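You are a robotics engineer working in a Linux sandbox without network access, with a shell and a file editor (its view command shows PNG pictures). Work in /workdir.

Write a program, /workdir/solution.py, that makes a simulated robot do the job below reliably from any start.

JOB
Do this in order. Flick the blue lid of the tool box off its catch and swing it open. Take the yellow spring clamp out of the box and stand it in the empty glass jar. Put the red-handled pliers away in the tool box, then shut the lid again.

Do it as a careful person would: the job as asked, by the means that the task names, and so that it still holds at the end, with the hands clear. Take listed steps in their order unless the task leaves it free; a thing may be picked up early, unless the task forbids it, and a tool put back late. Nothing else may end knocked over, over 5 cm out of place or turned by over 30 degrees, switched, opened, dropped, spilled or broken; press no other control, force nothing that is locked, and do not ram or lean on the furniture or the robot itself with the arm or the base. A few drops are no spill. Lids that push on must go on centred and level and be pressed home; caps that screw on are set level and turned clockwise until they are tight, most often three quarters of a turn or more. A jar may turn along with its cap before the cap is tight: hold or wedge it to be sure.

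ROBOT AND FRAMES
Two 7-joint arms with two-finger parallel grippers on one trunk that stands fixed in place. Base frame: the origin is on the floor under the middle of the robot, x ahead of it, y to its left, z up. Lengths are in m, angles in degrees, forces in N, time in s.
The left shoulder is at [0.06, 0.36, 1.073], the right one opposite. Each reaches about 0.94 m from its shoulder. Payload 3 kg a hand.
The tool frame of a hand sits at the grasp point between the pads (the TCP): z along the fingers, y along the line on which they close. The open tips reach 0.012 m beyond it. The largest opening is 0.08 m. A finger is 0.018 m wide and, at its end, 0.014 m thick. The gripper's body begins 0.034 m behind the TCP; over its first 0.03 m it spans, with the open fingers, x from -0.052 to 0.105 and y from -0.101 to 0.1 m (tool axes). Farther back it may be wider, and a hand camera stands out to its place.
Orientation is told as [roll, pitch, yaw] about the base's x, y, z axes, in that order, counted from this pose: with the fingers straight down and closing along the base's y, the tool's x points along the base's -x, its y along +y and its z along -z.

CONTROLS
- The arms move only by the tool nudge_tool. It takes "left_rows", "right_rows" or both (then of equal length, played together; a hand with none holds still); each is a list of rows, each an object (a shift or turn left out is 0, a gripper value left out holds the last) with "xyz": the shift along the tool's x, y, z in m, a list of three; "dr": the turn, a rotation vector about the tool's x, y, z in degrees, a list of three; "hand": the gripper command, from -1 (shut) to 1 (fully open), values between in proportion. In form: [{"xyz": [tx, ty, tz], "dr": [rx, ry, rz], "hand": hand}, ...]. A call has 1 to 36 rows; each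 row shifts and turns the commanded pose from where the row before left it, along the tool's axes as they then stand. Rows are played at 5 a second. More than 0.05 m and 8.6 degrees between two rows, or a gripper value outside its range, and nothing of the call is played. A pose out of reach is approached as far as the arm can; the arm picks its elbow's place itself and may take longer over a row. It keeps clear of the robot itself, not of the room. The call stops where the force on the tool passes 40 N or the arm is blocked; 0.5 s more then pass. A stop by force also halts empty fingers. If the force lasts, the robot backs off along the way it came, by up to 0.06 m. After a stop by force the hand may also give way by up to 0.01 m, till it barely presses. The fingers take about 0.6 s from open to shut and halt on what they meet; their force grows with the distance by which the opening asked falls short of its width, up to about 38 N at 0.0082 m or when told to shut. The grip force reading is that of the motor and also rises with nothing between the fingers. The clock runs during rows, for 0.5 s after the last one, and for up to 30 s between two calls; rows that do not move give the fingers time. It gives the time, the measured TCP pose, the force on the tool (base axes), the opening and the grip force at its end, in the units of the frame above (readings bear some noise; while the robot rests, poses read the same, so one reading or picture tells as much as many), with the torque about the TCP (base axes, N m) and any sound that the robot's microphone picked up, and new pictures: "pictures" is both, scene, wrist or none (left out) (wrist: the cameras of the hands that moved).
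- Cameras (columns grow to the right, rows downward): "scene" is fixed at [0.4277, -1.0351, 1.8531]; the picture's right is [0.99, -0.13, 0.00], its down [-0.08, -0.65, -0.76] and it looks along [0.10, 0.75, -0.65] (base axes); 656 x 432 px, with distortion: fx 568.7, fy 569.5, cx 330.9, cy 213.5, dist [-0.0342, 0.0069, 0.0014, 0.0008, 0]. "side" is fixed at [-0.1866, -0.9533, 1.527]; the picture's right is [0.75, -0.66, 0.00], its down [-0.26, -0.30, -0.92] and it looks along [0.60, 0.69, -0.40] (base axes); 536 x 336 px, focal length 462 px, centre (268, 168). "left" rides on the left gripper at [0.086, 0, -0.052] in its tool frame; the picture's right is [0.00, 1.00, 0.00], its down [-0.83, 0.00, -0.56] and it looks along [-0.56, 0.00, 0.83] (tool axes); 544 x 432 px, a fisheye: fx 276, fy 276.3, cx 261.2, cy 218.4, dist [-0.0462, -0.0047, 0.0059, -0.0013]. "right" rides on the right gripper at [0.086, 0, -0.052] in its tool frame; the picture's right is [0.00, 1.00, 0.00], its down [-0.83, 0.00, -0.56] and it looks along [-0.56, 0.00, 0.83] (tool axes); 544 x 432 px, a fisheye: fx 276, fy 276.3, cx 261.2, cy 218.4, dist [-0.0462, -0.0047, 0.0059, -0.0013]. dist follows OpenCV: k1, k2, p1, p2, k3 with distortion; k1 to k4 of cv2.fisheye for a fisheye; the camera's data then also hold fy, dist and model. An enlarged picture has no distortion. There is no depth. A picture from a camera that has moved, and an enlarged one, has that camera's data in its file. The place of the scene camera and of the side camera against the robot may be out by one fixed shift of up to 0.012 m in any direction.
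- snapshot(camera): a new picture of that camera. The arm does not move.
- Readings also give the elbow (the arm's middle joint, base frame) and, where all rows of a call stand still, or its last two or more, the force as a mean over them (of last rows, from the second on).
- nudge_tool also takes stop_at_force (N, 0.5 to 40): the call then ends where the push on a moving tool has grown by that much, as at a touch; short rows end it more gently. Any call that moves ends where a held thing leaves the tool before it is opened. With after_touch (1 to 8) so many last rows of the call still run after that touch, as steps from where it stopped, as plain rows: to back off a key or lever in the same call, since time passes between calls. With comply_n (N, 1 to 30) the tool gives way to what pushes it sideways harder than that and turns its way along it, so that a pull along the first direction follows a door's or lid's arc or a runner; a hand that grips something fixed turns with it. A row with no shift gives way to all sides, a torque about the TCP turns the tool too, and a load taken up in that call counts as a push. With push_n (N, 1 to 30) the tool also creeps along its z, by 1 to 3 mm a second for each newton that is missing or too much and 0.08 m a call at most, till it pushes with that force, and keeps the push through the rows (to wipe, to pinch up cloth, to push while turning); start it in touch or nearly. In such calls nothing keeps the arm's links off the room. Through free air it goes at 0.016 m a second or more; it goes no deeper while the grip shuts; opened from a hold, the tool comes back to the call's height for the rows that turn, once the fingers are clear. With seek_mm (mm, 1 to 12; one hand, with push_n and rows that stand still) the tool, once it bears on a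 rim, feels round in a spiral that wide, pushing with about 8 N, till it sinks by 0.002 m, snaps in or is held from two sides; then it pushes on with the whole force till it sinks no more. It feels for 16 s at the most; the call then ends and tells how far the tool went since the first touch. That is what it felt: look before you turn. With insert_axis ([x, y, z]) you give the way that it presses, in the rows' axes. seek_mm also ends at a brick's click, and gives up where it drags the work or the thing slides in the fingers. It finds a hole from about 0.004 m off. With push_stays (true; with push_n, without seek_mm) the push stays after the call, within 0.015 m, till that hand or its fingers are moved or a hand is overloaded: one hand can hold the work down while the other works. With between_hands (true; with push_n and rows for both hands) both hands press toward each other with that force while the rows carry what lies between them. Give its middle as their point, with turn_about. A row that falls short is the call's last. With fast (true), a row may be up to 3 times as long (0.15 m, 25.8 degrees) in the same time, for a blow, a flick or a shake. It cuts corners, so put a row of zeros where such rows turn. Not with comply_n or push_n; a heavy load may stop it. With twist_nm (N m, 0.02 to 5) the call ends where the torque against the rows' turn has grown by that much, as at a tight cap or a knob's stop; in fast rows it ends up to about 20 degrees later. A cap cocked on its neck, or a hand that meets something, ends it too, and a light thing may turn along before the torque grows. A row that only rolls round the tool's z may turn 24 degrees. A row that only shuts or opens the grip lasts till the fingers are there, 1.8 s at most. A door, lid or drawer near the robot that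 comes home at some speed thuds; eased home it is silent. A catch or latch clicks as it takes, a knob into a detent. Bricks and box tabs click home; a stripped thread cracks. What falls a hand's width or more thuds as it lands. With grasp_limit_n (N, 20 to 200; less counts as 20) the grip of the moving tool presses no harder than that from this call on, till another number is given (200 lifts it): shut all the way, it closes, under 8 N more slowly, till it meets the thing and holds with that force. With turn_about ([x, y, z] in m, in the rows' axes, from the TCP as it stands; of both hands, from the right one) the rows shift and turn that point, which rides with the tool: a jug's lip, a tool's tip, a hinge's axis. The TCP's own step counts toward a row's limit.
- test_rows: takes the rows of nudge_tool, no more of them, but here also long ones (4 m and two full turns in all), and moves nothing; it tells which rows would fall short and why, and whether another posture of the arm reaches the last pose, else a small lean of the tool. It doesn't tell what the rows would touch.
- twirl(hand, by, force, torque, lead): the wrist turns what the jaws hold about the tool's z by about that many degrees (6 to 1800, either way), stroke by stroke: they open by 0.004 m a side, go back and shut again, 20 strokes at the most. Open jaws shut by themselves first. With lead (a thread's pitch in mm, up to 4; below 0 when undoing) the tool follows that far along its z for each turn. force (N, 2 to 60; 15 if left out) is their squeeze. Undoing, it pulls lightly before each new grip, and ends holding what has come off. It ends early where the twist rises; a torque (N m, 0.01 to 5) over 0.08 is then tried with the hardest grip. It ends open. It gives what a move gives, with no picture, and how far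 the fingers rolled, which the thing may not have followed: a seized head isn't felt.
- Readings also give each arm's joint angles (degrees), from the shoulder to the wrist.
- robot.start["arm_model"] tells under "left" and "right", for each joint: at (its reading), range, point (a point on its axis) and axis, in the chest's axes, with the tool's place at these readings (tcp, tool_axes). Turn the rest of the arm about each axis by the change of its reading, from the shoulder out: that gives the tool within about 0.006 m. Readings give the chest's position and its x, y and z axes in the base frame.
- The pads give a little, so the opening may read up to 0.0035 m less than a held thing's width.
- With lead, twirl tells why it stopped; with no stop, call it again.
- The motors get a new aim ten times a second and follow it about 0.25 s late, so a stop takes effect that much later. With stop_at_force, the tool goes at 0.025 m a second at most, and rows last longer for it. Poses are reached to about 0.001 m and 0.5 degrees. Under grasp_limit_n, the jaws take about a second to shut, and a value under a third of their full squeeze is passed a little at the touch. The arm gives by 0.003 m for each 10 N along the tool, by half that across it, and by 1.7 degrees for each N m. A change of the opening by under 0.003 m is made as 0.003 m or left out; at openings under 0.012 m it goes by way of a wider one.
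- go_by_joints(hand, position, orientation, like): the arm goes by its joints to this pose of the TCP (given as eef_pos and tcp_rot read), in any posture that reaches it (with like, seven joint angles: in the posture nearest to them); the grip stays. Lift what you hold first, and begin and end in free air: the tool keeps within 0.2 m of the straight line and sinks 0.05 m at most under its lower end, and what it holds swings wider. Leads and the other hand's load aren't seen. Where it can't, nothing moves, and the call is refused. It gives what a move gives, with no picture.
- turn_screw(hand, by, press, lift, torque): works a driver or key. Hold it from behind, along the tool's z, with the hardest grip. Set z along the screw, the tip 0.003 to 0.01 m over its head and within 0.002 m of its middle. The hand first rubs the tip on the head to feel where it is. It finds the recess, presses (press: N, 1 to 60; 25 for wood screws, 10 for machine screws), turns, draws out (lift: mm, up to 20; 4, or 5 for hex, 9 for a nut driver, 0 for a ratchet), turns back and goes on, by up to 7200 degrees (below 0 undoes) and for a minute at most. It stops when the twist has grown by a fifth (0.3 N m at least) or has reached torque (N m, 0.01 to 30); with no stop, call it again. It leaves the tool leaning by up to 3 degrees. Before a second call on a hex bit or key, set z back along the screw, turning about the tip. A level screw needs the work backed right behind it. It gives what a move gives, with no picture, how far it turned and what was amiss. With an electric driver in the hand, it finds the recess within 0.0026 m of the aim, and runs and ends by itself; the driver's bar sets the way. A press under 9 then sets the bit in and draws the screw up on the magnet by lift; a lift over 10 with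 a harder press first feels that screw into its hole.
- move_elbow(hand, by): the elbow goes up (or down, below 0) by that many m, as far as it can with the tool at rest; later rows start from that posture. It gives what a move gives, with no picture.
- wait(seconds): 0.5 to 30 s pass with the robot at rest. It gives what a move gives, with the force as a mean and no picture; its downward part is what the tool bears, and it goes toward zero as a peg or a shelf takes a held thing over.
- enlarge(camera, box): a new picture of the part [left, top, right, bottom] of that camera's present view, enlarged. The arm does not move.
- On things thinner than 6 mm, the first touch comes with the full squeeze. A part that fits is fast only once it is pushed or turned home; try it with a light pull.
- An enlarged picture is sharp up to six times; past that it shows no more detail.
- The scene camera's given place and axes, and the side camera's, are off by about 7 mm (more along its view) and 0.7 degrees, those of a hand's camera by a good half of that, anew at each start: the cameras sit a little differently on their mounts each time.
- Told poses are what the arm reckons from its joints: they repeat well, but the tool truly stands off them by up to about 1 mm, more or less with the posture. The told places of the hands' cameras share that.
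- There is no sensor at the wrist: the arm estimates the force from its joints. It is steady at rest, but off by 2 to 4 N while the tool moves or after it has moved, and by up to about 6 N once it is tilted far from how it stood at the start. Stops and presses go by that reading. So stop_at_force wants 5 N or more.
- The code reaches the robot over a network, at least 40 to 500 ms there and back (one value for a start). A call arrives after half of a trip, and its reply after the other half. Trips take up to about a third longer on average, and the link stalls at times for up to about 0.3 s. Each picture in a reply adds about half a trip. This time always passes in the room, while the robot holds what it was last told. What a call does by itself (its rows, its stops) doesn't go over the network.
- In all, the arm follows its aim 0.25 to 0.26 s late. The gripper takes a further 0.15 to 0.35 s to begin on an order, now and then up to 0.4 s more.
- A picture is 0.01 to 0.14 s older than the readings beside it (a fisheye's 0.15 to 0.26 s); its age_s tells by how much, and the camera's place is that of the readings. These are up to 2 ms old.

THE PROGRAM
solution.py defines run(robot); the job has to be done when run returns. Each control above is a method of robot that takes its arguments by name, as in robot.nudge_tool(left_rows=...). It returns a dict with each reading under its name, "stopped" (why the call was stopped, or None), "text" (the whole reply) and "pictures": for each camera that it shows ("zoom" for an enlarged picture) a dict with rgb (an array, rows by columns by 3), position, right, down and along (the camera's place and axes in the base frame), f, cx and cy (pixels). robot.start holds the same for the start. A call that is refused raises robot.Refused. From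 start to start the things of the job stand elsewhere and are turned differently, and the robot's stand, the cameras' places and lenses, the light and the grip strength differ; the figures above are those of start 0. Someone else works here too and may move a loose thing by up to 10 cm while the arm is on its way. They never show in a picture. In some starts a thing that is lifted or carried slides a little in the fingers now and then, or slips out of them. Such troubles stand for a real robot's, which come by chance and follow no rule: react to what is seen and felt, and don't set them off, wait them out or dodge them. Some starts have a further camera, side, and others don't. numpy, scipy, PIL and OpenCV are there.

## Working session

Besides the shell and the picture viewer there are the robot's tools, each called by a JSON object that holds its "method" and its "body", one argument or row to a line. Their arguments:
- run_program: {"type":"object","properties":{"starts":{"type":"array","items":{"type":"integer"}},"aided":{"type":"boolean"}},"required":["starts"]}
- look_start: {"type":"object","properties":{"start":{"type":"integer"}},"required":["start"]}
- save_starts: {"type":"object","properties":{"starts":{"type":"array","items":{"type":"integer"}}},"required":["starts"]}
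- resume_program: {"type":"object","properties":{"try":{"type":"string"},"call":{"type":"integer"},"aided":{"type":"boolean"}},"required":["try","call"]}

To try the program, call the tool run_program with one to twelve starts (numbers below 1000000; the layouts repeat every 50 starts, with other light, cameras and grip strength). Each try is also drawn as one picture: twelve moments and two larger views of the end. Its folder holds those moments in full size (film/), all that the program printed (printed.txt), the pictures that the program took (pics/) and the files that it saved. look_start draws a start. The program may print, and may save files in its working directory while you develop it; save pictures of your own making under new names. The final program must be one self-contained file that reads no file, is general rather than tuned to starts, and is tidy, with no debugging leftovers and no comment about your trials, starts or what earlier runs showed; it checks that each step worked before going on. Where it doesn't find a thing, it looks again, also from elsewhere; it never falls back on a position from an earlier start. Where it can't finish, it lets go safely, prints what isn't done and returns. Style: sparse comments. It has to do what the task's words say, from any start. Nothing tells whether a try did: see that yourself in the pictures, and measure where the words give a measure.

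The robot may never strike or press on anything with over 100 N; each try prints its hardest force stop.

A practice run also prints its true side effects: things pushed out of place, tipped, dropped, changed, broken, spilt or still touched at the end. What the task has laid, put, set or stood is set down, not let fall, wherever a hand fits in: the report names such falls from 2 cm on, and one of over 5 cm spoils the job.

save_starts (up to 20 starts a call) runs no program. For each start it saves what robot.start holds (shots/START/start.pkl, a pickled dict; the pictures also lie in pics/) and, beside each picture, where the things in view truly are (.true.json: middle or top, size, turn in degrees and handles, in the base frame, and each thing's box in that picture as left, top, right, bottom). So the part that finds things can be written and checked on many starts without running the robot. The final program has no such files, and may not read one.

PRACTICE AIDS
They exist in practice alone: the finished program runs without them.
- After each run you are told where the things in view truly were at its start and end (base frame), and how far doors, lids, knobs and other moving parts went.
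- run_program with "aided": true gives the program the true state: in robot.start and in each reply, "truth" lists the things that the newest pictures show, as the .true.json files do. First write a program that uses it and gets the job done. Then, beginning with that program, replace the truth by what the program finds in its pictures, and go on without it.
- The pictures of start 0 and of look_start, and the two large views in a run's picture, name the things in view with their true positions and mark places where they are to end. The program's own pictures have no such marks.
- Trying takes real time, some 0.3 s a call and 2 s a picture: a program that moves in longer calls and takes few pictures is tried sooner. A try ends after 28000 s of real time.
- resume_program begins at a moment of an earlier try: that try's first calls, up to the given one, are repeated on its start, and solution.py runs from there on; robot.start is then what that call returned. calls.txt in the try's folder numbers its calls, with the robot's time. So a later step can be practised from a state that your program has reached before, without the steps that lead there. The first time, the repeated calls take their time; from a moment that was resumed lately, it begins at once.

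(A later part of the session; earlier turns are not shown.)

{"method": "run_program", "body": {
  "starts": [5024,5025,5026,5027,5028,5029,5030,5031,5032,5033,5034,5035]
}}

```text
start 5024: the program ran to its end; ended at 249 s after 119 calls; force stops 0; side effects: none; picture: runs/055_start5024/film.png
truly, at the start (base frame, m): tool box lid middle [0.579, 0.0, 0.987], turned to -0.0 degrees (shut 0.0, open 105.0); preserving jar middle [0.468, -0.394, 0.876], turned 132.0 degrees; pliers middle [0.541, 0.487, 0.828], turned 66.0 degrees; cheese safe right door middle [0.339, 0.57, 1.3], turned to 0.0 degrees (shut 0.0, open 95.0)
truly, at the end (base frame, m): tool box lid middle [0.577, -0.002, 0.987], turned to -0.0 degrees (shut 0.0, open 105.0); spring clamp middle [0.489, -0.403, 0.904], turned -25.0 degrees; preserving jar middle [0.47, -0.394, 0.876], turned 130.0 degrees; pliers middle [0.594, -0.006, 0.832], turned 42.0 degrees; tool box top [0.578, -0.002, 0.824], turned -90.0 degrees; cheese safe right door middle [0.339, 0.57, 1.3], turned to 0.0 degrees (shut 0.0, open 95.0); 500 g brass weight middle [0.68, 0.452, 0.847], turned -90.0 degrees; 200 g brass weight middle [0.68, 0.514, 0.84], turned -90.0 degrees; balance weights pan middle [0.85, 0.452, 0.931], turned to -0.0 degrees (shut -9.0, open 9.0); 100 g brass weight middle [0.68, 0.576, 0.836], turned -90.0 degrees
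truly, parts that move: tool box lid turns from 0 (shut) to 105 (open) degrees: -0 at the start, -0 to 105 on the way, -0 at the end; cheese safe right door turns from 0 (shut) to 95 (open) degrees: 0 at the start, 0 to 0 on the way, 0 at the end; jam table spoon drawer slides from 0 (shut) to 352 (open) mm: 0 at the start, 0 to 0 on the way, 0 at the end; left hot plate heat dial turns from 210 (shut) to 0 (open) degrees: 210 at the start, 210 to 210 on the way, 210 at the end; jam table lid drawer slides from 0 (shut) to 352 (open) mm: 0 at the start, 0 to 0 on the way, 0 at the end; raisins tin lid turns from 0 (shut) to 105 (open) degrees: -0 at the start, -0 to -0 on the way, -0 at the end; vanilla tin lid turns from 0 (shut) to 105 (open) degrees: -0 at the start, -0 to -0 on the way, -0 at the end; poppy tin lid turns from 0 (shut) to 105 (open) degrees: -0 at the start, -0 to -0 on the way, -0 at the end
Trying to put the pliers in the box: the fingers closed badly on the pliers.
Done.

start 5025: the program ran to its end; ended at 229 s after 121 calls; force stops 0; side effects: none; picture: runs/055_start5025/film.png
truly, at the start (base frame, m): tool box lid middle [0.679, 0.0, 0.987], turned to -0.0 degrees (shut 0.0, open 105.0); preserving jar middle [0.55, -0.485, 0.876], turned 1.0 degrees; pliers middle [0.613, 0.523, 0.828], turned 96.0 degrees; cheese safe right door middle [0.439, 0.57, 1.3], turned to 0.0 degrees (shut 0.0, open 95.0)
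truly, at the end (base frame, m): tool box lid middle [0.679, -0.001, 0.987], turned to -0.0 degrees (shut 0.0, open 105.0); spring clamp middle [0.551, -0.506, 0.904], turned -91.0 degrees; preserving jar middle [0.55, -0.485, 0.876], turned 1.0 degrees; pliers middle [0.66, 0.007, 0.832], turned -137.0 degrees; cheese safe right door middle [0.439, 0.57, 1.3], turned to 0.0 degrees (shut 0.0, open 95.0)
truly, parts that move: tool box lid turns from 0 (shut) to 105 (open) degrees: -0 at the start, -0 to 105 on the way, -0 at the end; cheese safe right door turns from 0 (shut) to 95 (open) degrees: 0 at the start, 0 to 0 on the way, 0 at the end; cheese safe left door turns from 0 (shut) to 95 (open) degrees: 0 at the start, 0 to 0 on the way, 0 at the end; jam table spoon drawer slides from 0 (shut) to 352 (open) mm: 0 at the start, 0 to 0 on the way, 0 at the end; left hot plate heat dial turns from 210 (shut) to 0 (open) degrees: 210 at the start, 210 to 210 on the way, 210 at the end; jam table lid drawer slides from 0 (shut) to 352 (open) mm: 0 at the start, 0 to 0 on the way, 0 at the end; raisins tin lid turns from 0 (shut) to 105 (open) degrees: -0 at the start, -0 to -0 on the way, -0 at the end; vanilla tin lid turns from 0 (shut) to 105 (open) degrees: -0 at the start, -0 to -0 on the way, -0 at the end
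Done.

start 5026: the program ran to its end; ended at 183 s after 101 calls; force stops 0; side effects: none; picture: runs/055_start5026/film.png
truly, at the start (base frame, m): tool box lid middle [0.629, 0.05, 0.987], turned to -0.0 degrees (shut 0.0, open 105.0); preserving jar middle [0.531, -0.332, 0.876], turned -17.0 degrees; pliers middle [0.581, 0.59, 0.828], turned 146.0 degrees; cheese safe right door middle [0.389, 0.62, 1.3], turned to 0.0 degrees (shut 0.0, open 95.0)
truly, at the end (base frame, m): tool box lid middle [0.629, 0.049, 0.987], turned to -0.0 degrees (shut 0.0, open 105.0); spring clamp middle [0.551, -0.344, 0.905], turned -33.0 degrees; preserving jar middle [0.533, -0.333, 0.876], turned -17.0 degrees; pliers middle [0.628, 0.052, 0.832], turned 147.0 degrees; cheese safe right door middle [0.389, 0.62, 1.3], turned to 0.0 degrees (shut 0.0, open 95.0)
truly, parts that move: tool box lid turns from 0 (shut) to 105 (open) degrees: -0 at the start, -0 to 105 on the way, -0 at the end; cheese safe right door turns from 0 (shut) to 95 (open) degrees: 0 at the start, 0 to 0 on the way, 0 at the end; cheese safe left door turns from 0 (shut) to 95 (open) degrees: 0 at the start, 0 to 0 on the way, 0 at the end; left hot plate heat dial turns from 210 (shut) to 0 (open) degrees: 210 at the start, 210 to 210 on the way, 210 at the end; raisins tin lid turns from 0 (shut) to 105 (open) degrees: -0 at the start, -0 to -0 on the way, -0 at the end; vanilla tin lid turns from 0 (shut) to 105 (open) degrees: -0 at the start, -0 to -0 on the way, -0 at the end; poppy tin lid turns from 0 (shut) to 105 (open) degrees: -0 at the start, -0 to -0 on the way, -0 at the end; slow cooker heat dial turns from 210 (shut) to 0 (open) degrees: 210 at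 the start, 210 to 210 on the way, 210 at the end
Done.

start 5027: the program ran to its end; ended at 213 s after 98 calls; force stops 0; side effects: none; picture: runs/055_start5027/film.png
truly, at the start (base frame, m): tool box lid middle [0.679, 0.0, 0.987], turned to -0.0 degrees (shut 0.0, open 105.0); preserving jar middle [0.592, -0.41, 0.876], turned -92.0 degrees; pliers middle [0.55, 0.325, 0.828], turned 93.0 degrees; cheese safe right door middle [0.439, 0.57, 1.3], turned to 0.0 degrees (shut 0.0, open 95.0)
truly, at the end (base frame, m): tool box lid middle [0.68, -0.001, 0.987], turned to -0.0 degrees (shut 0.0, open 105.0); spring clamp middle [0.604, -0.427, 0.904], turned -48.0 degrees; preserving jar middle [0.593, -0.41, 0.876], turned -93.0 degrees; pliers middle [0.688, 0.003, 0.832], turned 132.0 degrees; cheese safe right door middle [0.439, 0.57, 1.3], turned to 0.0 degrees (shut 0.0, open 95.0); cheese safe left door middle [0.141, 0.57, 1.3], turned to 0.0 degrees (shut 0.0, open 95.0)
truly, parts that move: tool box lid turns from 0 (shut) to 105 (open) degrees: -0 at the start, -0 to 105 on the way, -0 at the end; cheese safe right door turns from 0 (shut) to 95 (open) degrees: 0 at the start, 0 to 0 on the way, 0 at the end; jam table spoon drawer slides from 0 (shut) to 352 (open) mm: 0 at the start, 0 to 0 on the way, 0 at the end; left hot plate heat dial turns from 210 (shut) to 0 (open) degrees: 210 at the start, 210 to 210 on the way, 210 at the end; jam table lid drawer slides from 0 (shut) to 352 (open) mm: 0 at the start, 0 to 0 on the way, 0 at the end; raisins tin lid turns from 0 (shut) to 105 (open) degrees: -0 at the start, -0 to -0 on the way, -0 at the end; vanilla tin lid turns from 0 (shut) to 105 (open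) degrees: -0 at the start, -0 to -0 on the way, -0 at the end; poppy tin lid turns from 0 (shut) to 105 (open) degrees: -0 at the start, -0 to -0 on the way, -0 at the end
Done.

start 5028: the program ran to its end; ended at 252 s after 113 calls; force stops 3, the hardest at 40 N; side effects: none; picture: runs/055_start5028/film.png
truly, at the start (base frame, m): tool box lid middle [0.729, 0.0, 0.987], turned to -0.0 degrees (shut 0.0, open 105.0); preserving jar middle [0.642, -0.432, 0.876], turned -63.0 degrees; pliers middle [0.643, 0.529, 0.828], turned -61.0 degrees; cheese safe right door middle [0.489, 0.57, 1.3], turned to 0.0 degrees (shut 0.0, open 95.0)
truly, at the end (base frame, m): tool box lid middle [0.892, -0.001, 1.037], turned to 105.0 degrees (shut 0.0, open 105.0); spring clamp middle [0.653, -0.45, 0.904], turned -49.0 degrees; preserving jar middle [0.642, -0.433, 0.876], turned -63.0 degrees; pliers middle [0.66, 0.574, 0.828], turned -73.0 degrees; tool box top [0.717, -0.002, 0.824], turned -90.0 degrees; cheese safe left door middle [0.191, 0.57, 1.3], turned to 0.0 degrees (shut 0.0, open 95.0); cheese safe right door middle [0.489, 0.57, 1.3], turned to 0.0 degrees (shut 0.0, open 95.0)
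truly, parts that move: tool box lid turns from 0 (shut) to 105 (open) degrees: -0 at the start, -0 to 105 on the way, 105 at the end; cheese safe right door turns from 0 (shut) to 95 (open) degrees: 0 at the start, 0 to 0 on the way, 0 at the end; slow cooker heat dial turns from 210 (shut) to 0 (open) degrees: 210 at the start, 210 to 210 on the way, 210 at the end; jam table spoon drawer slides from 0 (shut) to 352 (open) mm: 0 at the start, 0 to 0 on the way, 0 at the end; left hot plate heat dial turns from 210 (shut) to 0 (open) degrees: 210 at the start, 210 to 210 on the way, 210 at the end; jam table lid drawer slides from 0 (shut) to 352 (open) mm: 0 at the start, 0 to 0 on the way, 0 at the end; vanilla tin lid turns from 0 (shut) to 105 (open) degrees: -0 at the start, -0 to -0 on the way, -0 at the end; poppy tin lid turns from 0 (shut) to 105 (open) degrees: -0 at the start, -0 to -0 on the way, -0 at the end
Trying to put the pliers in the box: the fingers closed badly on the pliers.
Trying to put the pliers in the box: the left arm stopped in row 3 (left hand): the arm was blocked (forearm on something outside); the commanded pose is now the measured one.
Trying to put the pliers in the box: the left arm stopped in row 20 (left hand): the arm was blocked (forearm on something outside); the commanded pose is now the measured one.
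Trying to put the pliers in the box: the left arm stopped in row 20 (left hand): the arm was blocked (forearm on something outside); the commanded pose is now the measured one.
Trying to put the pliers in the box: the left arm stopped in row 20 (left hand): the force on the tool passed its limit at 40 N (the readings are from after the stop); the commanded pose is now the measured one.
Trying to put the pliers in the box: the left arm stopped in row 20 (left hand): the arm was blocked (forearm on something outside); the commanded pose is now the measured one.
Trying to put the pliers in the box: the left arm stopped in row 20 (left hand): the force on the tool passed its limit at 40 N (the readings are from after the stop); the commanded pose is now the measured one.
Trying to put the pliers in the box: the left arm stopped in row 20 (left hand): the arm was blocked; the commanded pose is now the measured one.
Trying to put the pliers in the box: the left arm stopped in row 20 (left hand): the force on the tool passed its limit at 40 N (the readings are from after the stop); the commanded pose is now the measured one.
Trying to put the pliers in the box: the left arm stopped in row 20 (left hand): the arm was blocked (forearm on something outside); the commanded pose is now the measured one.
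Not done: put the pliers in the box, shut the lid.

start 5029: the program ran to its end; ended at 202 s after 102 calls; force stops 0; side effects: none; picture: runs/055_start5029/film.png
truly, at the start (base frame, m): tool box lid middle [0.679, 0.0, 0.987], turned to -0.0 degrees (shut 0.0, open 105.0); preserving jar middle [0.637, -0.363, 0.876], turned 62.0 degrees; pliers middle [0.63, 0.407, 0.828], turned -149.0 degrees; cheese safe right door middle [0.439, 0.57, 1.3], turned to 0.0 degrees (shut 0.0, open 95.0)
truly, at the end (base frame, m): tool box lid middle [0.678, -0.001, 0.987], turned to -0.0 degrees (shut 0.0, open 105.0); spring clamp middle [0.64, -0.384, 0.905], turned -111.0 degrees; preserving jar middle [0.631, -0.365, 0.876], turned 62.0 degrees; pliers middle [0.688, 0.001, 0.832], turned 131.0 degrees; tool box top [0.679, -0.001, 0.824], turned -90.0 degrees; cheese safe right door middle [0.439, 0.57, 1.3], turned to 0.0 degrees (shut 0.0, open 95.0); cheese safe left door middle [0.141, 0.57, 1.3], turned to 0.0 degrees (shut 0.0, open 95.0); wheel of hard cheese middle [0.26, 0.69, 1.096], turned 180.0 degrees
truly, parts that move: tool box lid turns from 0 (shut) to 105 (open) degrees: -0 at the start, -0 to 105 on the way, -0 at the end; cheese safe right door turns from 0 (shut) to 95 (open) degrees: 0 at the start, 0 to 0 on the way, 0 at the end; jam table spoon drawer slides from 0 (shut) to 352 (open) mm: 0 at the start, 0 to 0 on the way, 0 at the end; left hot plate heat dial turns from 210 (shut) to 0 (open) degrees: 210 at the start, 210 to 210 on the way, 210 at the end; jam table lid drawer slides from 0 (shut) to 352 (open) mm: 0 at the start, 0 to 0 on the way, 0 at the end; raisins tin lid turns from 0 (shut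) to 105 (open) degrees: -0 at the start, -0 to -0 on the way, -0 at the end; vanilla tin lid turns from 0 (shut) to 105 (open) degrees: -0 at the start, -0 to -0 on the way, -0 at the end; poppy tin lid turns from 0 (shut) to 105 (open) degrees: -0 at the start, -0 to -0 on the way, -0 at the end
Done.

start 5030: the program ran to its end; ended at 189 s after 93 calls; force stops 0; side effects: none; picture: runs/055_start5030/film.png
truly, at the start (base frame, m): tool box lid middle [0.629, 0.0, 0.987], turned to -0.0 degrees (shut 0.0, open 105.0); preserving jar middle [0.514, -0.329, 0.876], turned 121.0 degrees; pliers middle [0.608, 0.328, 0.828], turned -78.0 degrees; cheese safe right door middle [0.389, 0.57, 1.3], turned to 0.0 degrees (shut 0.0, open 95.0)
truly, at the end (base frame, m): tool box lid middle [0.631, 0.0, 0.987], turned to -0.0 degrees (shut 0.0, open 105.0); spring clamp middle [0.533, -0.341, 0.905], turned -38.0 degrees; preserving jar middle [0.514, -0.331, 0.876], turned 122.0 degrees; pliers middle [0.638, -0.005, 0.832], turned 42.0 degrees; tool box top [0.632, 0.0, 0.824], turned -90.0 degrees; cheese safe right door middle [0.389, 0.57, 1.3], turned to 0.0 degrees (shut 0.0, open 95.0)
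truly, parts that move: tool box lid turns from 0 (shut) to 105 (open) degrees: -0 at the start, -0 to 105 on the way, -0 at the end; cheese safe right door turns from 0 (shut) to 95 (open) degrees: 0 at the start, 0 to 0 on the way, 0 at the end; jam table spoon drawer slides from 0 (shut) to 352 (open) mm: 0 at the start, 0 to 0 on the way, 0 at the end; left hot plate heat dial turns from 210 (shut) to 0 (open) degrees: 210 at the start, 210 to 210 on the way, 210 at the end; jam table lid drawer slides from 0 (shut) to 352 (open) mm: 0 at the start, 0 to 0 on the way, 0 at the end; raisins tin lid turns from 0 (shut) to 105 (open) degrees: -0 at the start, -0 to -0 on the way, -0 at the end; vanilla tin lid turns from 0 (shut) to 105 (open) degrees: -0 at the start, -0 to -0 on the way, -0 at the end; poppy tin lid turns from 0 (shut) to 105 (open) degrees: -0 at the start, -0 to -0 on the way, -0 at the end
Done.

start 5031: the program ran to its end; ended at 215 s after 113 calls; force stops 0; side effects: none; picture: runs/055_start5031/film.png
truly, at the start (base frame, m): tool box lid middle [0.679, 0.0, 0.987], turned to -0.0 degrees (shut 0.0, open 105.0); preserving jar middle [0.611, -0.482, 0.876], turned -126.0 degrees; pliers middle [0.627, 0.484, 0.828], turned 175.0 degrees; cheese safe right door middle [0.439, 0.57, 1.3], turned to 0.0 degrees (shut 0.0, open 95.0)
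truly, at the end (base frame, m): tool box lid middle [0.679, -0.001, 0.987], turned to -0.0 degrees (shut 0.0, open 105.0); spring clamp middle [0.618, -0.502, 0.904], turned -59.0 degrees; preserving jar middle [0.611, -0.482, 0.876], turned -126.0 degrees; pliers middle [0.686, 0.003, 0.832], turned 138.0 degrees; cheese safe right door middle [0.439, 0.57, 1.3], turned to 0.0 degrees (shut 0.0, open 95.0); cheese safe left door middle [0.141, 0.57, 1.3], turned to 0.0 degrees (shut 0.0, open 95.0)
truly, parts that move: tool box lid turns from 0 (shut) to 105 (open) degrees: -0 at the start, -0 to 105 on the way, -0 at the end; cheese safe right door turns from 0 (shut) to 95 (open) degrees: 0 at the start, 0 to 0 on the way, 0 at the end; cheese safe left door turns from 0 (shut) to 95 (open) degrees: 0 at the start, 0 to 0 on the way, 0 at the end; slow cooker heat dial turns from 210 (shut) to 0 (open) degrees: 210 at the start, 210 to 210 on the way, 210 at the end; jam table spoon drawer slides from 0 (shut) to 352 (open) mm: 0 at the start, 0 to 0 on the way, 0 at the end; left hot plate heat dial turns from 210 (shut) to 0 (open) degrees: 210 at the start, 210 to 210 on the way, 210 at the end; jam table lid drawer slides from 0 (shut) to 352 (open) mm: 0 at the start, 0 to 0 on the way, 0 at the end; raisins tin lid turns from 0 (shut) to 105 (open) degrees: -0 at the start, -0 to -0 on the way, -0 at the end
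Done.

start 5032: the program ran to its end; ended at 226 s after 117 calls; force stops 0; side effects: none; picture: runs/055_start5032/film.png
truly, at the start (base frame, m): tool box lid middle [0.679, 0.05, 0.987], turned to -0.0 degrees (shut 0.0, open 105.0); preserving jar middle [0.598, -0.28, 0.876], turned -50.0 degrees; pliers middle [0.6, 0.441, 0.828], turned -3.0 degrees; cheese safe right door middle [0.439, 0.62, 1.3], turned to 0.0 degrees (shut 0.0, open 95.0)
truly, at the end (base frame, m): tool box lid middle [0.681, 0.05, 0.987], turned to -0.0 degrees (shut 0.0, open 105.0); spring clamp middle [0.613, -0.296, 0.904], turned -46.0 degrees; preserving jar middle [0.599, -0.28, 0.876], turned -51.0 degrees; pliers middle [0.676, 0.04, 0.832], turned 50.0 degrees; tool box top [0.682, 0.05, 0.824], turned -90.0 degrees; cheese safe right door middle [0.439, 0.62, 1.3], turned to 0.0 degrees (shut 0.0, open 95.0); cheese safe left door middle [0.141, 0.62, 1.3], turned to 0.0 degrees (shut 0.0, open 95.0)
truly, parts that move: tool box lid turns from 0 (shut) to 105 (open) degrees: -0 at the start, -0 to 105 on the way, -0 at the end; cheese safe right door turns from 0 (shut) to 95 (open) degrees: 0 at the start, 0 to 0 on the way, 0 at the end; cheese safe left door turns from 0 (shut) to 95 (open) degrees: 0 at the start, 0 to 0 on the way, 0 at the end; jam table spoon drawer slides from 0 (shut) to 352 (open) mm: 0 at the start, 0 to 0 on the way, 0 at the end; left hot plate heat dial turns from 210 (shut) to 0 (open) degrees: 210 at the start, 210 to 210 on the way, 210 at the end; jam table lid drawer slides from 0 (shut) to 352 (open) mm: 0 at the start, 0 to 0 on the way, 0 at the end; raisins tin lid turns from 0 (shut) to 105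 (open) degrees: -0 at the start, -0 to -0 on the way, -0 at the end; vanilla tin lid turns from 0 (shut) to 105 (open) degrees: -0 at the start, -0 to -0 on the way, -0 at the end
Trying to put the pliers in the box: the fingers closed badly on the pliers.
Done.

start 5033: the program ran to its end; ended at 215 s after 106 calls; force stops 0; side effects: none; picture: runs/055_start5033/film.png
truly, at the start (base frame, m): tool box lid middle [0.729, 0.0, 0.987], turned to -0.0 degrees (shut 0.0, open 105.0); preserving jar middle [0.651, -0.513, 0.876], turned 79.0 degrees; pliers middle [0.618, 0.473, 0.828], turned -18.0 degrees; cheese safe right door middle [0.489, 0.57, 1.3], turned to 0.0 degrees (shut 0.0, open 95.0); cheese safe left door middle [0.191, 0.57, 1.3], turned to 0.0 degrees (shut 0.0, open 95.0)
truly, at the end (base frame, m): tool box lid middle [0.728, -0.001, 0.987], turned to -0.0 degrees (shut 0.0, open 105.0); spring clamp middle [0.631, -0.516, 0.904], turned -179.0 degrees; preserving jar middle [0.652, -0.512, 0.876], turned 78.0 degrees; pliers middle [0.713, -0.004, 0.832], turned -50.0 degrees; cheese safe right door middle [0.489, 0.57, 1.3], turned to 0.0 degrees (shut 0.0, open 95.0); cheese safe left door middle [0.191, 0.57, 1.3], turned to 0.0 degrees (shut 0.0, open 95.0)
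truly, parts that move: tool box lid turns from 0 (shut) to 105 (open) degrees: -0 at the start, -0 to 105 on the way, -0 at the end; cheese safe right door turns from 0 (shut) to 95 (open) degrees: 0 at the start, 0 to 0 on the way, 0 at the end; cheese safe left door turns from 0 (shut) to 95 (open) degrees: 0 at the start, 0 to 0 on the way, 0 at the end; jam table spoon drawer slides from 0 (shut) to 352 (open) mm: 0 at the start, 0 to 0 on the way, 0 at the end; left hot plate heat dial turns from 210 (shut) to 0 (open) degrees: 210 at the start, 210 to 210 on the way, 210 at the end; jam table lid drawer slides from 0 (shut) to 352 (open) mm: 0 at the start, 0 to 0 on the way, 0 at the end; raisins tin lid turns from 0 (shut) to 105 (open) degrees: -0 at the start, -0 to -0 on the way, -0 at the end; vanilla tin lid turns from 0 (shut) to 105 (open) degrees: -0 at the start, -0 to -0 on the way, -0 at the end
Done.

start 5034: the program ran to its end; ended at 205 s after 107 calls; force stops 0; side effects: none; picture: runs/055_start5034/film.png
truly, at the start (base frame, m): tool box lid middle [0.679, 0.0, 0.987], turned to -0.0 degrees (shut 0.0, open 105.0); preserving jar middle [0.634, -0.434, 0.876], turned 165.0 degrees; pliers middle [0.593, 0.407, 0.828], turned 128.0 degrees; cheese safe right door middle [0.439, 0.57, 1.3], turned to 0.0 degrees (shut 0.0, open 95.0)
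truly, at the end (base frame, m): tool box lid middle [0.68, 0.001, 0.987], turned to -0.0 degrees (shut 0.0, open 105.0); spring clamp middle [0.64, -0.453, 0.905], turned -106.0 degrees; preserving jar middle [0.631, -0.435, 0.876], turned 169.0 degrees; pliers middle [0.685, -0.004, 0.832], turned 43.0 degrees; tool box top [0.681, 0.001, 0.824], turned -90.0 degrees; cheese safe right door middle [0.439, 0.57, 1.3], turned to 0.0 degrees (shut 0.0, open 95.0); cheese safe left door middle [0.141, 0.57, 1.3], turned to 0.0 degrees (shut 0.0, open 95.0); wheel of hard cheese middle [0.26, 0.69, 1.096], turned 180.0 degrees
truly, parts that move: tool box lid turns from 0 (shut) to 105 (open) degrees: -0 at the start, -0 to 105 on the way, -0 at the end; cheese safe right door turns from 0 (shut) to 95 (open) degrees: 0 at the start, 0 to 0 on the way, 0 at the end; jam table spoon drawer slides from 0 (shut) to 352 (open) mm: 0 at the start, 0 to 0 on the way, 0 at the end; left hot plate heat dial turns from 210 (shut) to 0 (open) degrees: 210 at the start, 210 to 210 on the way, 210 at the end; jam table lid drawer slides from 0 (shut) to 352 (open) mm: 0 at the start, 0 to 0 on the way, 0 at the end; raisins tin lid turns from 0 (shut) to 105 (open) degrees: -0 at the start, -0 to -0 on the way, -0 at the end; vanilla tin lid turns from 0 (shut) to 105 (open) degrees: -0 at the start, -0 to -0 on the way, -0 at the end; poppy tin lid turns from 0 (shut) to 105 (open) degrees: -0 at the start, -0 to -0 on the way, -0 at the end
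Done.

start 5035: the program ran to its end; ended at 258 s after 140 calls; force stops 0; side effects: none; picture: runs/055_start5035/film.png
truly, at the start (base frame, m): tool box lid middle [0.679, 0.05, 0.987], turned to -0.0 degrees (shut 0.0, open 105.0); preserving jar middle [0.557, -0.228, 0.876], turned 99.0 degrees; pliers middle [0.656, 0.38, 0.828], turned 52.0 degrees; cheese safe right door middle [0.439, 0.62, 1.3], turned to 0.0 degrees (shut 0.0, open 95.0)
truly, at the end (base frame, m): tool box lid middle [0.679, 0.05, 0.987], turned to -0.0 degrees (shut 0.0, open 105.0); spring clamp middle [0.573, -0.242, 0.904], turned -30.0 degrees; preserving jar middle [0.557, -0.228, 0.876], turned 99.0 degrees; pliers middle [0.683, 0.042, 0.832], turned 42.0 degrees; tool box top [0.68, 0.05, 0.824], turned -90.0 degrees; cheese safe right door middle [0.439, 0.62, 1.3], turned to 0.0 degrees (shut 0.0, open 95.0); cheese safe left door middle [0.141, 0.62, 1.3], turned to 0.0 degrees (shut 0.0, open 95.0)
truly, parts that move: tool box lid turns from 0 (shut) to 105 (open) degrees: -0 at the start, -0 to 105 on the way, -0 at the end; cheese safe right door turns from 0 (shut) to 95 (open) degrees: 0 at the start, 0 to 0 on the way, 0 at the end; cheese safe left door turns from 0 (shut) to 95 (open) degrees: 0 at the start, 0 to 0 on the way, 0 at the end; jam table spoon drawer slides from 0 (shut) to 352 (open) mm: 0 at the start, 0 to 0 on the way, 0 at the end; left hot plate heat dial turns from 210 (shut) to 0 (open) degrees: 210 at the start, 210 to 210 on the way, 210 at the end; jam table lid drawer slides from 0 (shut) to 352 (open) mm: 0 at the start, 0 to 0 on the way, 0 at the end; right hot plate heat dial turns from 210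 (shut) to 0 (open) degrees: 210 at the start, 210 to 210 on the way, 210 at the end; balance weights pan turns from -9 (shut) to 9 (open) degrees: -0 at the start, -0 to -0 on the way, -0 at the end
Trying to put the pliers in the box: the fingers closed badly on the pliers.
Trying to put the pliers in the box: the pliers slipped out of the fingers.
Trying to put the pliers in the box: the pliers slipped out of the fingers.
Done.
```

```bash
cd /workdir; ls runs | tail -15; ls runs/055_start5028; cat runs/055_start5028/calls.txt | head -200
```

```text
054_start5021
054_start5022
054_start5023
055_start5024
055_start5025
055_start5026
055_start5027
055_start5028
055_start5029
055_start5030
055_start5031
055_start5032
055_start5033
055_start5034
055_start5035
calls.txt
film
film.png
pics
printed.txt
solution.py
1 0.6 s snapshot
2 0.8 s snapshot
3 1.1 s snapshot
4 5.0 s nudge_tool
5 7.8 s go_by_joints
6 9.5 s go_by_joints
7 11.3 s go_by_joints
8 13.0 s go_by_joints
9 14.9 s nudge_tool
10 15.0 s snapshot
11 16.9 s nudge_tool
12 18.5 s nudge_tool
13 19.5 s nudge_tool
14 22.1 s nudge_tool
15 24.0 s nudge_tool
16 24.1 s snapshot
17 27.4 s nudge_tool
18 29.1 s nudge_tool
19 29.2 s snapshot
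20 30.1 s nudge_tool
21 32.5 s nudge_tool
22 34.4 s nudge_tool
23 42.3 s nudge_tool
24 44.6 s nudge_tool
25 45.8 s nudge_tool
26 46.8 s nudge_tool
27 47.0 s snapshot
28 49.6 s go_by_joints
29 51.0 s go_by_joints
30 52.5 s go_by_joints
31 53.9 s go_by_joints
32 57.9 s nudge_tool
33 58.0 s snapshot
34 59.8 s nudge_tool
35 59.9 s snapshot
36 61.5 s nudge_tool
37 61.6 s snapshot
38 62.8 s nudge_tool
39 65.2 s nudge_tool
40 66.4 s nudge_tool
41 67.6 s nudge_tool
42 68.6 s nudge_tool
43 71.2 s nudge_tool
44 71.5 s snapshot
45 74.5 s nudge_tool
46 80.0 s nudge_tool
47 80.1 s snapshot
48 83.0 s nudge_tool
49 83.2 s snapshot
50 84.3 s nudge_tool
51 86.3 s nudge_tool
52 86.4 s snapshot
53 90.7 s nudge_tool
54 93.2 s nudge_tool
55 95.5 s nudge_tool
56 97.9 s nudge_tool
57 99.3 s nudge_tool
58 102.1 s nudge_tool
59 104.1 s nudge_tool
60 107.3 s nudge_tool
61 108.7 s nudge_tool
62 108.9 s snapshot
63 111.2 s nudge_tool
64 115.4 s nudge_tool
65 118.0 s nudge_tool
66 118.2 s snapshot
67 121.0 s go_by_joints
68 122.4 s go_by_joints
69 123.9 s go_by_joints
70 125.6 s go_by_joints
71 125.7 s snapshot
72 127.5 s nudge_tool
73 127.6 s snapshot
74 128.7 s nudge_tool
75 131.1 s nudge_tool
76 133.2 s nudge_tool
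77 136.0 s nudge_tool
78 139.1 s nudge_tool
79 144.4 s nudge_tool
80 144.5 s snapshot
81 149.7 s nudge_tool
82 149.8 s snapshot
83 151.4 s nudge_tool
84 151.6 s snapshot
85 153.0 s nudge_tool
86 154.8 s nudge_tool
87 155.1 s snapshot
88 157.5 s nudge_tool
89 163.2 s nudge_tool
90 163.3 s snapshot
91 169.0 s nudge_tool
92 174.4 s nudge_tool
93 174.5 s snapshot
94 180.1 s nudge_tool
95 185.5 s nudge_tool
96 185.7 s snapshot
97 191.2 s nudge_tool
98 196.6 s nudge_tool
99 196.8 s snapshot
100 202.4 s nudge_tool
101 207.9 s nudge_tool
102 208.0 s snapshot
103 213.5 s nudge_tool
104 219.1 s nudge_tool
105 219.2 s snapshot
106 224.7 s nudge_tool
107 230.4 s nudge_tool
108 230.5 s snapshot
109 236.1 s nudge_tool
110 241.8 s nudge_tool
111 241.9 s snapshot
112 247.6 s nudge_tool
113 251.8 s nudge_tool
```

```bash
cd /workdir; cat src/50_plan.py src/40_hand.py
```

```text
# ---------------------------------------------------------------- keeping clear
# Blocks are x from, x to, y from, y to, z from, z to. The furniture is told from the box's place.

ROBOT = [[-0.2, 0.17, -0.5, 0.5, 0, 0.74], [-0.2, -0.07, -0.06, 0.06, 0, 2],
         [-0.01, 0.13, 0.29, 0.43, 0, 1.12], [-0.01, 0.13, -0.43, -0.29, 0, 1.12]]
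COUNTER = [[-0.2, 0.45, -1.3, 0.8, 0.6, TABLE_Z]]
FURNITURE = [[0.45, 1, -2, 2, 0, 2], [-2, 1, 0.8, 1, 0, 2], [0.285, 0.45, -0.7, 0.8, 1.26, 1.45],
             [-2, -0.69, 0.5, 0.8, 0, 2], [-0.7, -0.075, 0.555, 0.8, 1.03, 1.6], [-0.44, -0.36, 0.52, 0.56, 1.2, 1.4],
             [0.155, 0.42, -0.085, 0.265, 0.82, 1.06], [0.1, 0.42, -0.63, -0.135, 0.82, 0.905],
             [0.08, 0.12, 0.43, 0.72, 0.82, 0.88], [0.2, 0.35, 0.38, 0.78, 0.82, 0.96],
             [0, 0.4, -1.2, -0.85, 0.82, 1.25]]
BOX_WALLS = [[-0.102, -0.094, -0.197, 0.197, TABLE_Z, BOX_RIM], [0.094, 0.11, -0.197, 0.197, TABLE_Z, BOX_RIM],
             [-0.102, 0.11, 0.189, 0.197, TABLE_Z, BOX_RIM], [-0.102, 0.11, -0.197, -0.189, TABLE_Z, BOX_RIM]]
LID = [[-0.22, 0, -0.198, 0.198, 0, 0.06], [-0.125, -0.085, -0.08, 0.08, 0.06, 0.09]]
JAR = [[-0.042, 0.042, -0.042, 0.042, TABLE_Z, JAR_RIM]]
JAR_UNSEEN = [[-0.19, 0.1, -0.72, -0.22, TABLE_Z, JAR_RIM]]
CLAMP_IN_JAR = [[-0.04, 0.04, -0.04, 0.04, JAR_RIM, 1.0]]


@dataclass
class Way:
    """A row of tool poses that would do a step; cost says how little it is liked."""
    poses: list
    cost: float = 0.0
    note: object = None


class Planner:
    """Picks hands, postures and routes that keep the arms clear of the room and of each other."""

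    def __init__(self, hands):
        self.hands = hands
        self.things = {}
        self.random = np.random.default_rng(0)
        self.put("robot", ROBOT, (np.zeros(3), np.eye(3)))

    def put(self, name, blocks, pose):
        self.things[name] = (np.array(blocks, float).reshape(-1, 3, 2), pose)

    def distances(self, points, names):
        nearest = np.full(points.shape[:-1], 1.0, np.float32)
        for name in names:
            blocks, (origin, axes) = self.things[name]
            inside = ((points - origin) @ axes).astype(np.float32)
            for block in blocks.astype(np.float32):
                beyond = np.maximum(np.maximum(block[:, 0] - inside, inside - block[:, 1]), 0)
                nearest = np.minimum(nearest, np.sqrt(np.einsum("...i,...i", beyond, beyond)))
        return nearest

    def from_other_arm(self, hand, points):
        other = next(h for h in self.hands if h is not hand)
        position, axes = other.pose()
        parts = np.vstack([other.BODY, other.fingers(other.opening())])
        centres = np.vstack([other.arm.balls(other.joints())[0], position + parts[:, :3] @ axes.T])
        radii = np.concatenate([other.arm.radii, parts[:, 3]]) + 0.02
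        return (cdist(points.reshape(-1, 3), centres) - radii).min(1).reshape(points.shape[:-1])

    def clearance(self, hand, points, radii, skip):
        nearest = self.distances(points, set(self.things) - set(skip))
        if "other arm" not in skip:
            nearest = np.minimum(nearest, self.from_other_arm(hand, points))
        return (nearest - radii).min(-1)

    def arm_clearance(self, hand, q, skip=()):
        balls = hand.arm.balls(q.reshape(-1, 7))
        return self.clearance(hand, balls, hand.arm.radii + 0.004, skip).reshape(q.shape[:-1])

    def tool_clearance(self, hand, positions, axes, opening, touch=(), skip=()):
        """The fingers and their load may touch some things; others are skipped altogether."""
        result = np.inf
        for parts, left_out in ((hand.BODY, skip), (hand.fingers(opening), (*touch, *skip))):
            points = positions[..., None, :] + parts[:, :3] @ np.swapaxes(axes, -1, -2)
            result = np.minimum(result, self.clearance(hand, points, parts[:, 3], left_out))
        return result

    def postures(self, hand, positions, axes, skip):
        """First postures from which the arm can keep to these rows of poses: each with its cost and its row."""
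        arm, now, rows = hand.arm, hand.joints(), np.arange(len(positions))
        approaches = [fill_in([hand.aim, first], 0.05, 15) for first in zip(positions[:, 0], axes[:, 0])]
        direct, kept = arm.track(*stacked(approaches), np.tile(now, (len(rows), 1)))
        rows = np.concatenate([rows[kept], np.resize(rows, 900)])
        seeds = np.vstack([direct[kept, -1], self.random.uniform(arm.low + 15, arm.high - 15, (900, 7))])
        detour = (np.arange(len(rows)) >= kept.sum()) * (3.0 if hand.held else 1.5) + hand.parked
        first, there = arm.solve(positions[rows, 0], axes[rows, 0], seeds, 30)
        if not there.any():
            return []
        rows, first, detour = rows[there], first[there], detour[there]
        q, kept = arm.track(positions[rows], axes[rows], first)
        cost = (detour + 0.012 * np.abs(first - now).max(1) + arm.strain(q.reshape(-1, 7)).reshape(len(q), -1).max(1)
                + 2 * crowding(self.arm_clearance(hand, q, skip).min(1)))
        return [(cost[k], rows[k], first[k]) for k in np.flatnonzero(kept & np.isfinite(cost))]

    def rank(self, ways, hands, opening=None, touch=(), skip=(), margin=0.0):
        """The ways that can be done, best first, each with a hand and a first posture for it."""
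        positions, axes = stacked([way.poses[:1] + fill_in(way.poses, 0.05, 15) for way in ways])
        options = []
        for hand in hands:
            room = self.tool_clearance(hand, positions, axes, hand.opening() if opening is None else opening,
                                       (*touch, "counter"), skip).min(1)
            cost = np.array([way.cost for way in ways]) + crowding(room - margin)
            order = np.argsort(cost)[:np.isfinite(cost).sum()]
            for liked in filter(len, (order[:60], order[60::len(order) // 150 + 1])):
                found = self.postures(hand, positions[liked], axes[liked], skip)
                options += [(cost[liked[k]] + effort, ways[liked[k]], hand, first) for effort, k, first in found]
                if found:
                    break
        if not options:
            raise OutOfReach("no arm can get there without touching something")
        return [option[1:] for option in sorted(options, key=lambda option: option[0])]

    def best_hand(self, ways, skip=(), **options):
        return self.rank(ways, self.hands, skip=(*skip, "other arm"), **options)[0][1]

    def bring(self, hand, ways, **options):
        """Brings the hand to the start of the best way that it has a route to."""
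        tried = []
        for way, _, posture in self.rank(ways, [hand], **options):
            if len(tried) < 8 and all(np.abs(posture - other).max() > 30 for other in tried):
                if self.travel(hand, way.poses[0], posture):
                    return way
                tried.append(posture)
        raise Trouble(f"no clear route for the {hand.side} arm")

    def route_clearance(self, hand, q):
        positions, axes, _ = hand.arm.forward(q.reshape(-1, 7))
        tool = self.tool_clearance(hand, positions, axes, hand.opening()).reshape(q.shape[:-1])
        return np.minimum(tool, self.arm_clearance(hand, q)), positions.reshape(*q.shape[:-1], 3)

    def travel(self, hand, pose, goal):
        """Moves the hand to the pose, with its arm in about the goal posture; False if no route is clear."""
        now = hand.joints()
        ends, _ = self.route_clearance(hand, np.array([now, goal]))
        q, kept = hand.arm.track(*stacked([fill_in([hand.aim, pose], 0.02, 7)]), now[None])
        if kept[0] and np.abs(q[0, -1] - goal).max() < 15:
            if self.route_clearance(hand, q[0])[0].min() > min(0.02, ends.min() - 0.004):
                hand.move(pose, step=0.025 if hand.held else 0.04)
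                return True
        share = np.linspace(0, 1, 41)
        needed = np.minimum(0.03, np.minimum(ends[0] + 0.2 * share, ends[1] + 0.2 * (1 - share)) - 0.004)
        for vias, spread in ((1, 15), (1, 40), (2, 30), (2, 55), (3, 45), (3, 70)):
            nodes = np.tile(np.linspace(now, goal, vias + 2), (250, 1, 1))
            nodes[1:, 1:-1] += self.random.normal(0, spread, (249, vias, 7)) * self.random.random((249, 1, 1))
            nodes[:, 1:-1] = np.clip(nodes[:, 1:-1], hand.arm.low + 5, hand.arm.high - 5)
            weights = np.clip(1 - np.abs(share[:, None] * (vias + 1) - np.arange(vias + 2)), 0, 1)
            room, positions = self.route_clearance(hand, weights @ nodes)
            length = np.linalg.norm(np.diff(positions, axis=1), axis=2).sum(1)
            cost = length + 0.003 * np.abs(np.diff(nodes, axis=1)).max(2).sum(1) + 0.1 * crowding(room[:, 3:-3].min(1))
            if hand.held:
                cost += 10 * self.distances(positions * [1, 1, 0] + TABLE_Z * UP, ("counter",)).max(1)
            cost = np.where((room > needed).all(1), cost, np.inf)
            if np.isfinite(cost.min()):
                stops = [start + (end - start) * part for start, end in itertools.pairwise(nodes[cost.argmin()])
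                         for part in np.linspace(0, 1, int(np.abs(end - start).max() / 40) + 2)[1:]]
                for stop in stops[:-1]:
                    hand.go_by_joints(stop)
                hand.go_by_joints(goal, pose)
                return True
        return False


def stacked(rows):
    """Rows of poses as arrays of one length."""
    longest = max(map(len, rows))
    rows = [row + row[-1:] * (longest - len(row)) for row in rows]
    return np.array([[pose[0] for pose in row] for row in rows]), np.array([[pose[1] for pose in row] for row in rows])


def crowding(clearance):
    return np.where(clearance > 0, 0.03 / (np.abs(clearance) + 0.004), np.inf)


class Hand:
    """One arm of the robot with its gripper and camera."""

    BODY = np.array([[0, y, z, 0.031] for y in span(0.072, 0.036) for z in (-0.064, -0.1)]
                    + [[-0.034, y, -0.075, 0.02] for y in span(0.035, 0.035)]
                    + [[0.093, 0, -0.062, 0.018], [0.058, 0, -0.08, 0.012]])

    def __init__(self, robot, readings, side):
        self.robot, self.readings, self.side = robot, readings, side
        self.arm = Arm(readings, side)
        self.aim = self.pose()
        self.held = self.seat = None
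        self.parked = False
        self.shut_lid_angle = 0.0
        self.mount, _ = find_mount(readings["pictures"][side], self.opening())

    def read(self, name):
        return np.array(self.readings[f"{self.side}_{name}"], float)

    def pose(self):
        return self.read("eef_pos"), rot("xyz", self.read("tcp_rot")) @ FINGERS_DOWN

    def joints(self):
        return self.read("joint angles")

    def opening(self):
        return float(self.read("opening"))

    def grips_something(self):
        return self.opening() > 0.012 and self.read("finger_force") > 3

    def viewing_angle(self):
        """How steeply the camera looks onto the flat side of the held thing."""
        origin, axes = self.seat
        return np.degrees(np.arcsin(abs(unit(CAMERA_PLACE - origin) @ axes[:, 2])))

    def sees_edge_on(self):
        return self.viewing_angle() < 16

    def holds_by_the_tips(self):
        """Whether the held thing is seen to sit at the very end of the fingers; from square on, it doesn't show."""
        origin, axes = self.seat
        down = axes[:, 2] * np.sign(axes[2, 2])
        bite = np.abs(down) @ [0.009, -self.opening() / 2, 0.012] - origin @ down + self.held.thickness / 2
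        return bite < 0.012 and self.viewing_angle() < 58

    def heard(self, sound):
        return sound in self.readings["text"]

    def fingers(self, opening):
        """Balls that cover the fingers and what they hold."""
        balls = [[0, side * (opening / 2 + y), z, radius] for side in (-1, 1)
                 for y, z, radius in ((0.007, 0.002, 0.01), (0.017, -0.022, 0.012))]
        if self.held:
            balls += [[*(self.seat[0] + self.seat[1] @ ball[:3]), ball[3]] for ball in self.held.balls]
        return np.array(balls)

    def look(self):
        view = View(self.robot.snapshot(camera=self.side)["pictures"][self.side], self.mount)
        view.mask_gripper(self.pose(), self.opening())
        return view

    def order(self, control, **arguments):
        """Calls a control of the robot; gives why it stopped short, or None."""
        try:
            reply = control(**arguments)
        except self.robot.Refused as refusal:
            self.aim = self.pose()
            raise Trouble(str(refusal)) from None
        self.readings.update(reply)
        if reply["stopped"]:
            self.aim = self.pose()
        return reply["stopped"]

    def play(self, rows, **options):
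        return self.order(self.robot.nudge_tool, **{f"{self.side}_rows": rows}, **options)

    def follow(self, poses, step=0.03, turn=7.0, **options):
        """Moves through the poses; gives why the arm stopped short, or None."""
        while poses:
            way = fill_in([self.aim, *poses], step, turn)
            part = way[:36]
            rows = [{"xyz": (before.T @ (end - start)).tolist(), "dr": turn_between(before, after).tolist()}
                    for (start, before), (end, after) in itertools.pairwise([self.aim, *part])]
            self.aim = part[-1]
            stopped = self.play(rows, **options)
            # A springy thing that gives in the fingers can be reported as lost.
            if stopped and not ("left the tool" in stopped and self.grips_something()):
                return stopped
            poses = way[np.argmin([apart(pose, self.aim) for pose in part]) + 1 if stopped else 36:]
        return None

    def check(self, stopped):
        if self.held and not self.grips_something():
            lost, self.held = self.held, None
            raise Trouble(f"the {lost.name} slipped out of the fingers")
        if stopped:
            raise Trouble(f"the {self.side} arm {stopped}")

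    def move(self, *poses, step=0.03, turn=7.0):
        """Moves through free air and makes sure of the last pose."""
        for _ in range(3):
            self.check(self.follow(poses, step, turn))
            if apart(self.pose(), poses[-1]) < 0.0035:
                return
            self.aim, poses = self.pose(), poses[-1:]
        if apart(self.pose(), poses[-1]) > 0.01:
            raise Trouble(f"the {self.side} arm fell short of its aim")

    def feel(self, pose, force, by=()):
        """Goes toward the pose, slowly at the end, till it meets something; gives the distance that is left."""
        way = [self.aim, *fill_in([self.aim, *by, pose], 0.005, 7.0)]
        self.follow(way[1:-3] + fill_in(way[-4:], 0.0025, 7.0), stop_at_force=force)
        return np.linalg.norm(self.pose()[0] - pose[0])

    @contextmanager
    def leaving_by(self, *poses):
        """Makes sure that the hand comes out of a tight place, whatever happens in it."""
        try:
            yield
        except Trouble:
            self.follow(poses, step=0.015)
            raise
        self.move(*poses, step=0.015)

    def grip(self, *openings):
        rows = [{"hand": opening / 0.04 - 1} for opening in openings]
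        if self.play(rows + rows[-1:]):
            self.play(rows[-1:] * 2)
        return self.opening()

    def set_opening(self, opening):
        if abs(self.opening() - opening) > 0.002:
            self.grip(opening)

    def release(self, opening):
        self.held = None
        self.grip(*np.linspace(self.opening(), min(opening, FULL_OPENING), 5)[1:])

    def go_by_joints(self, q, pose=None):
        self.aim = pose or tuple(part[0] for part in self.arm.forward(q)[:2])
        angles = Rotation.from_matrix(self.aim[1] @ FINGERS_DOWN).as_euler("xyz", degrees=True)
        self.check(self.order(self.robot.go_by_joints, hand=self.side, position=self.aim[0].tolist(),
                              orientation=angles.tolist(), like=q.tolist()))
```

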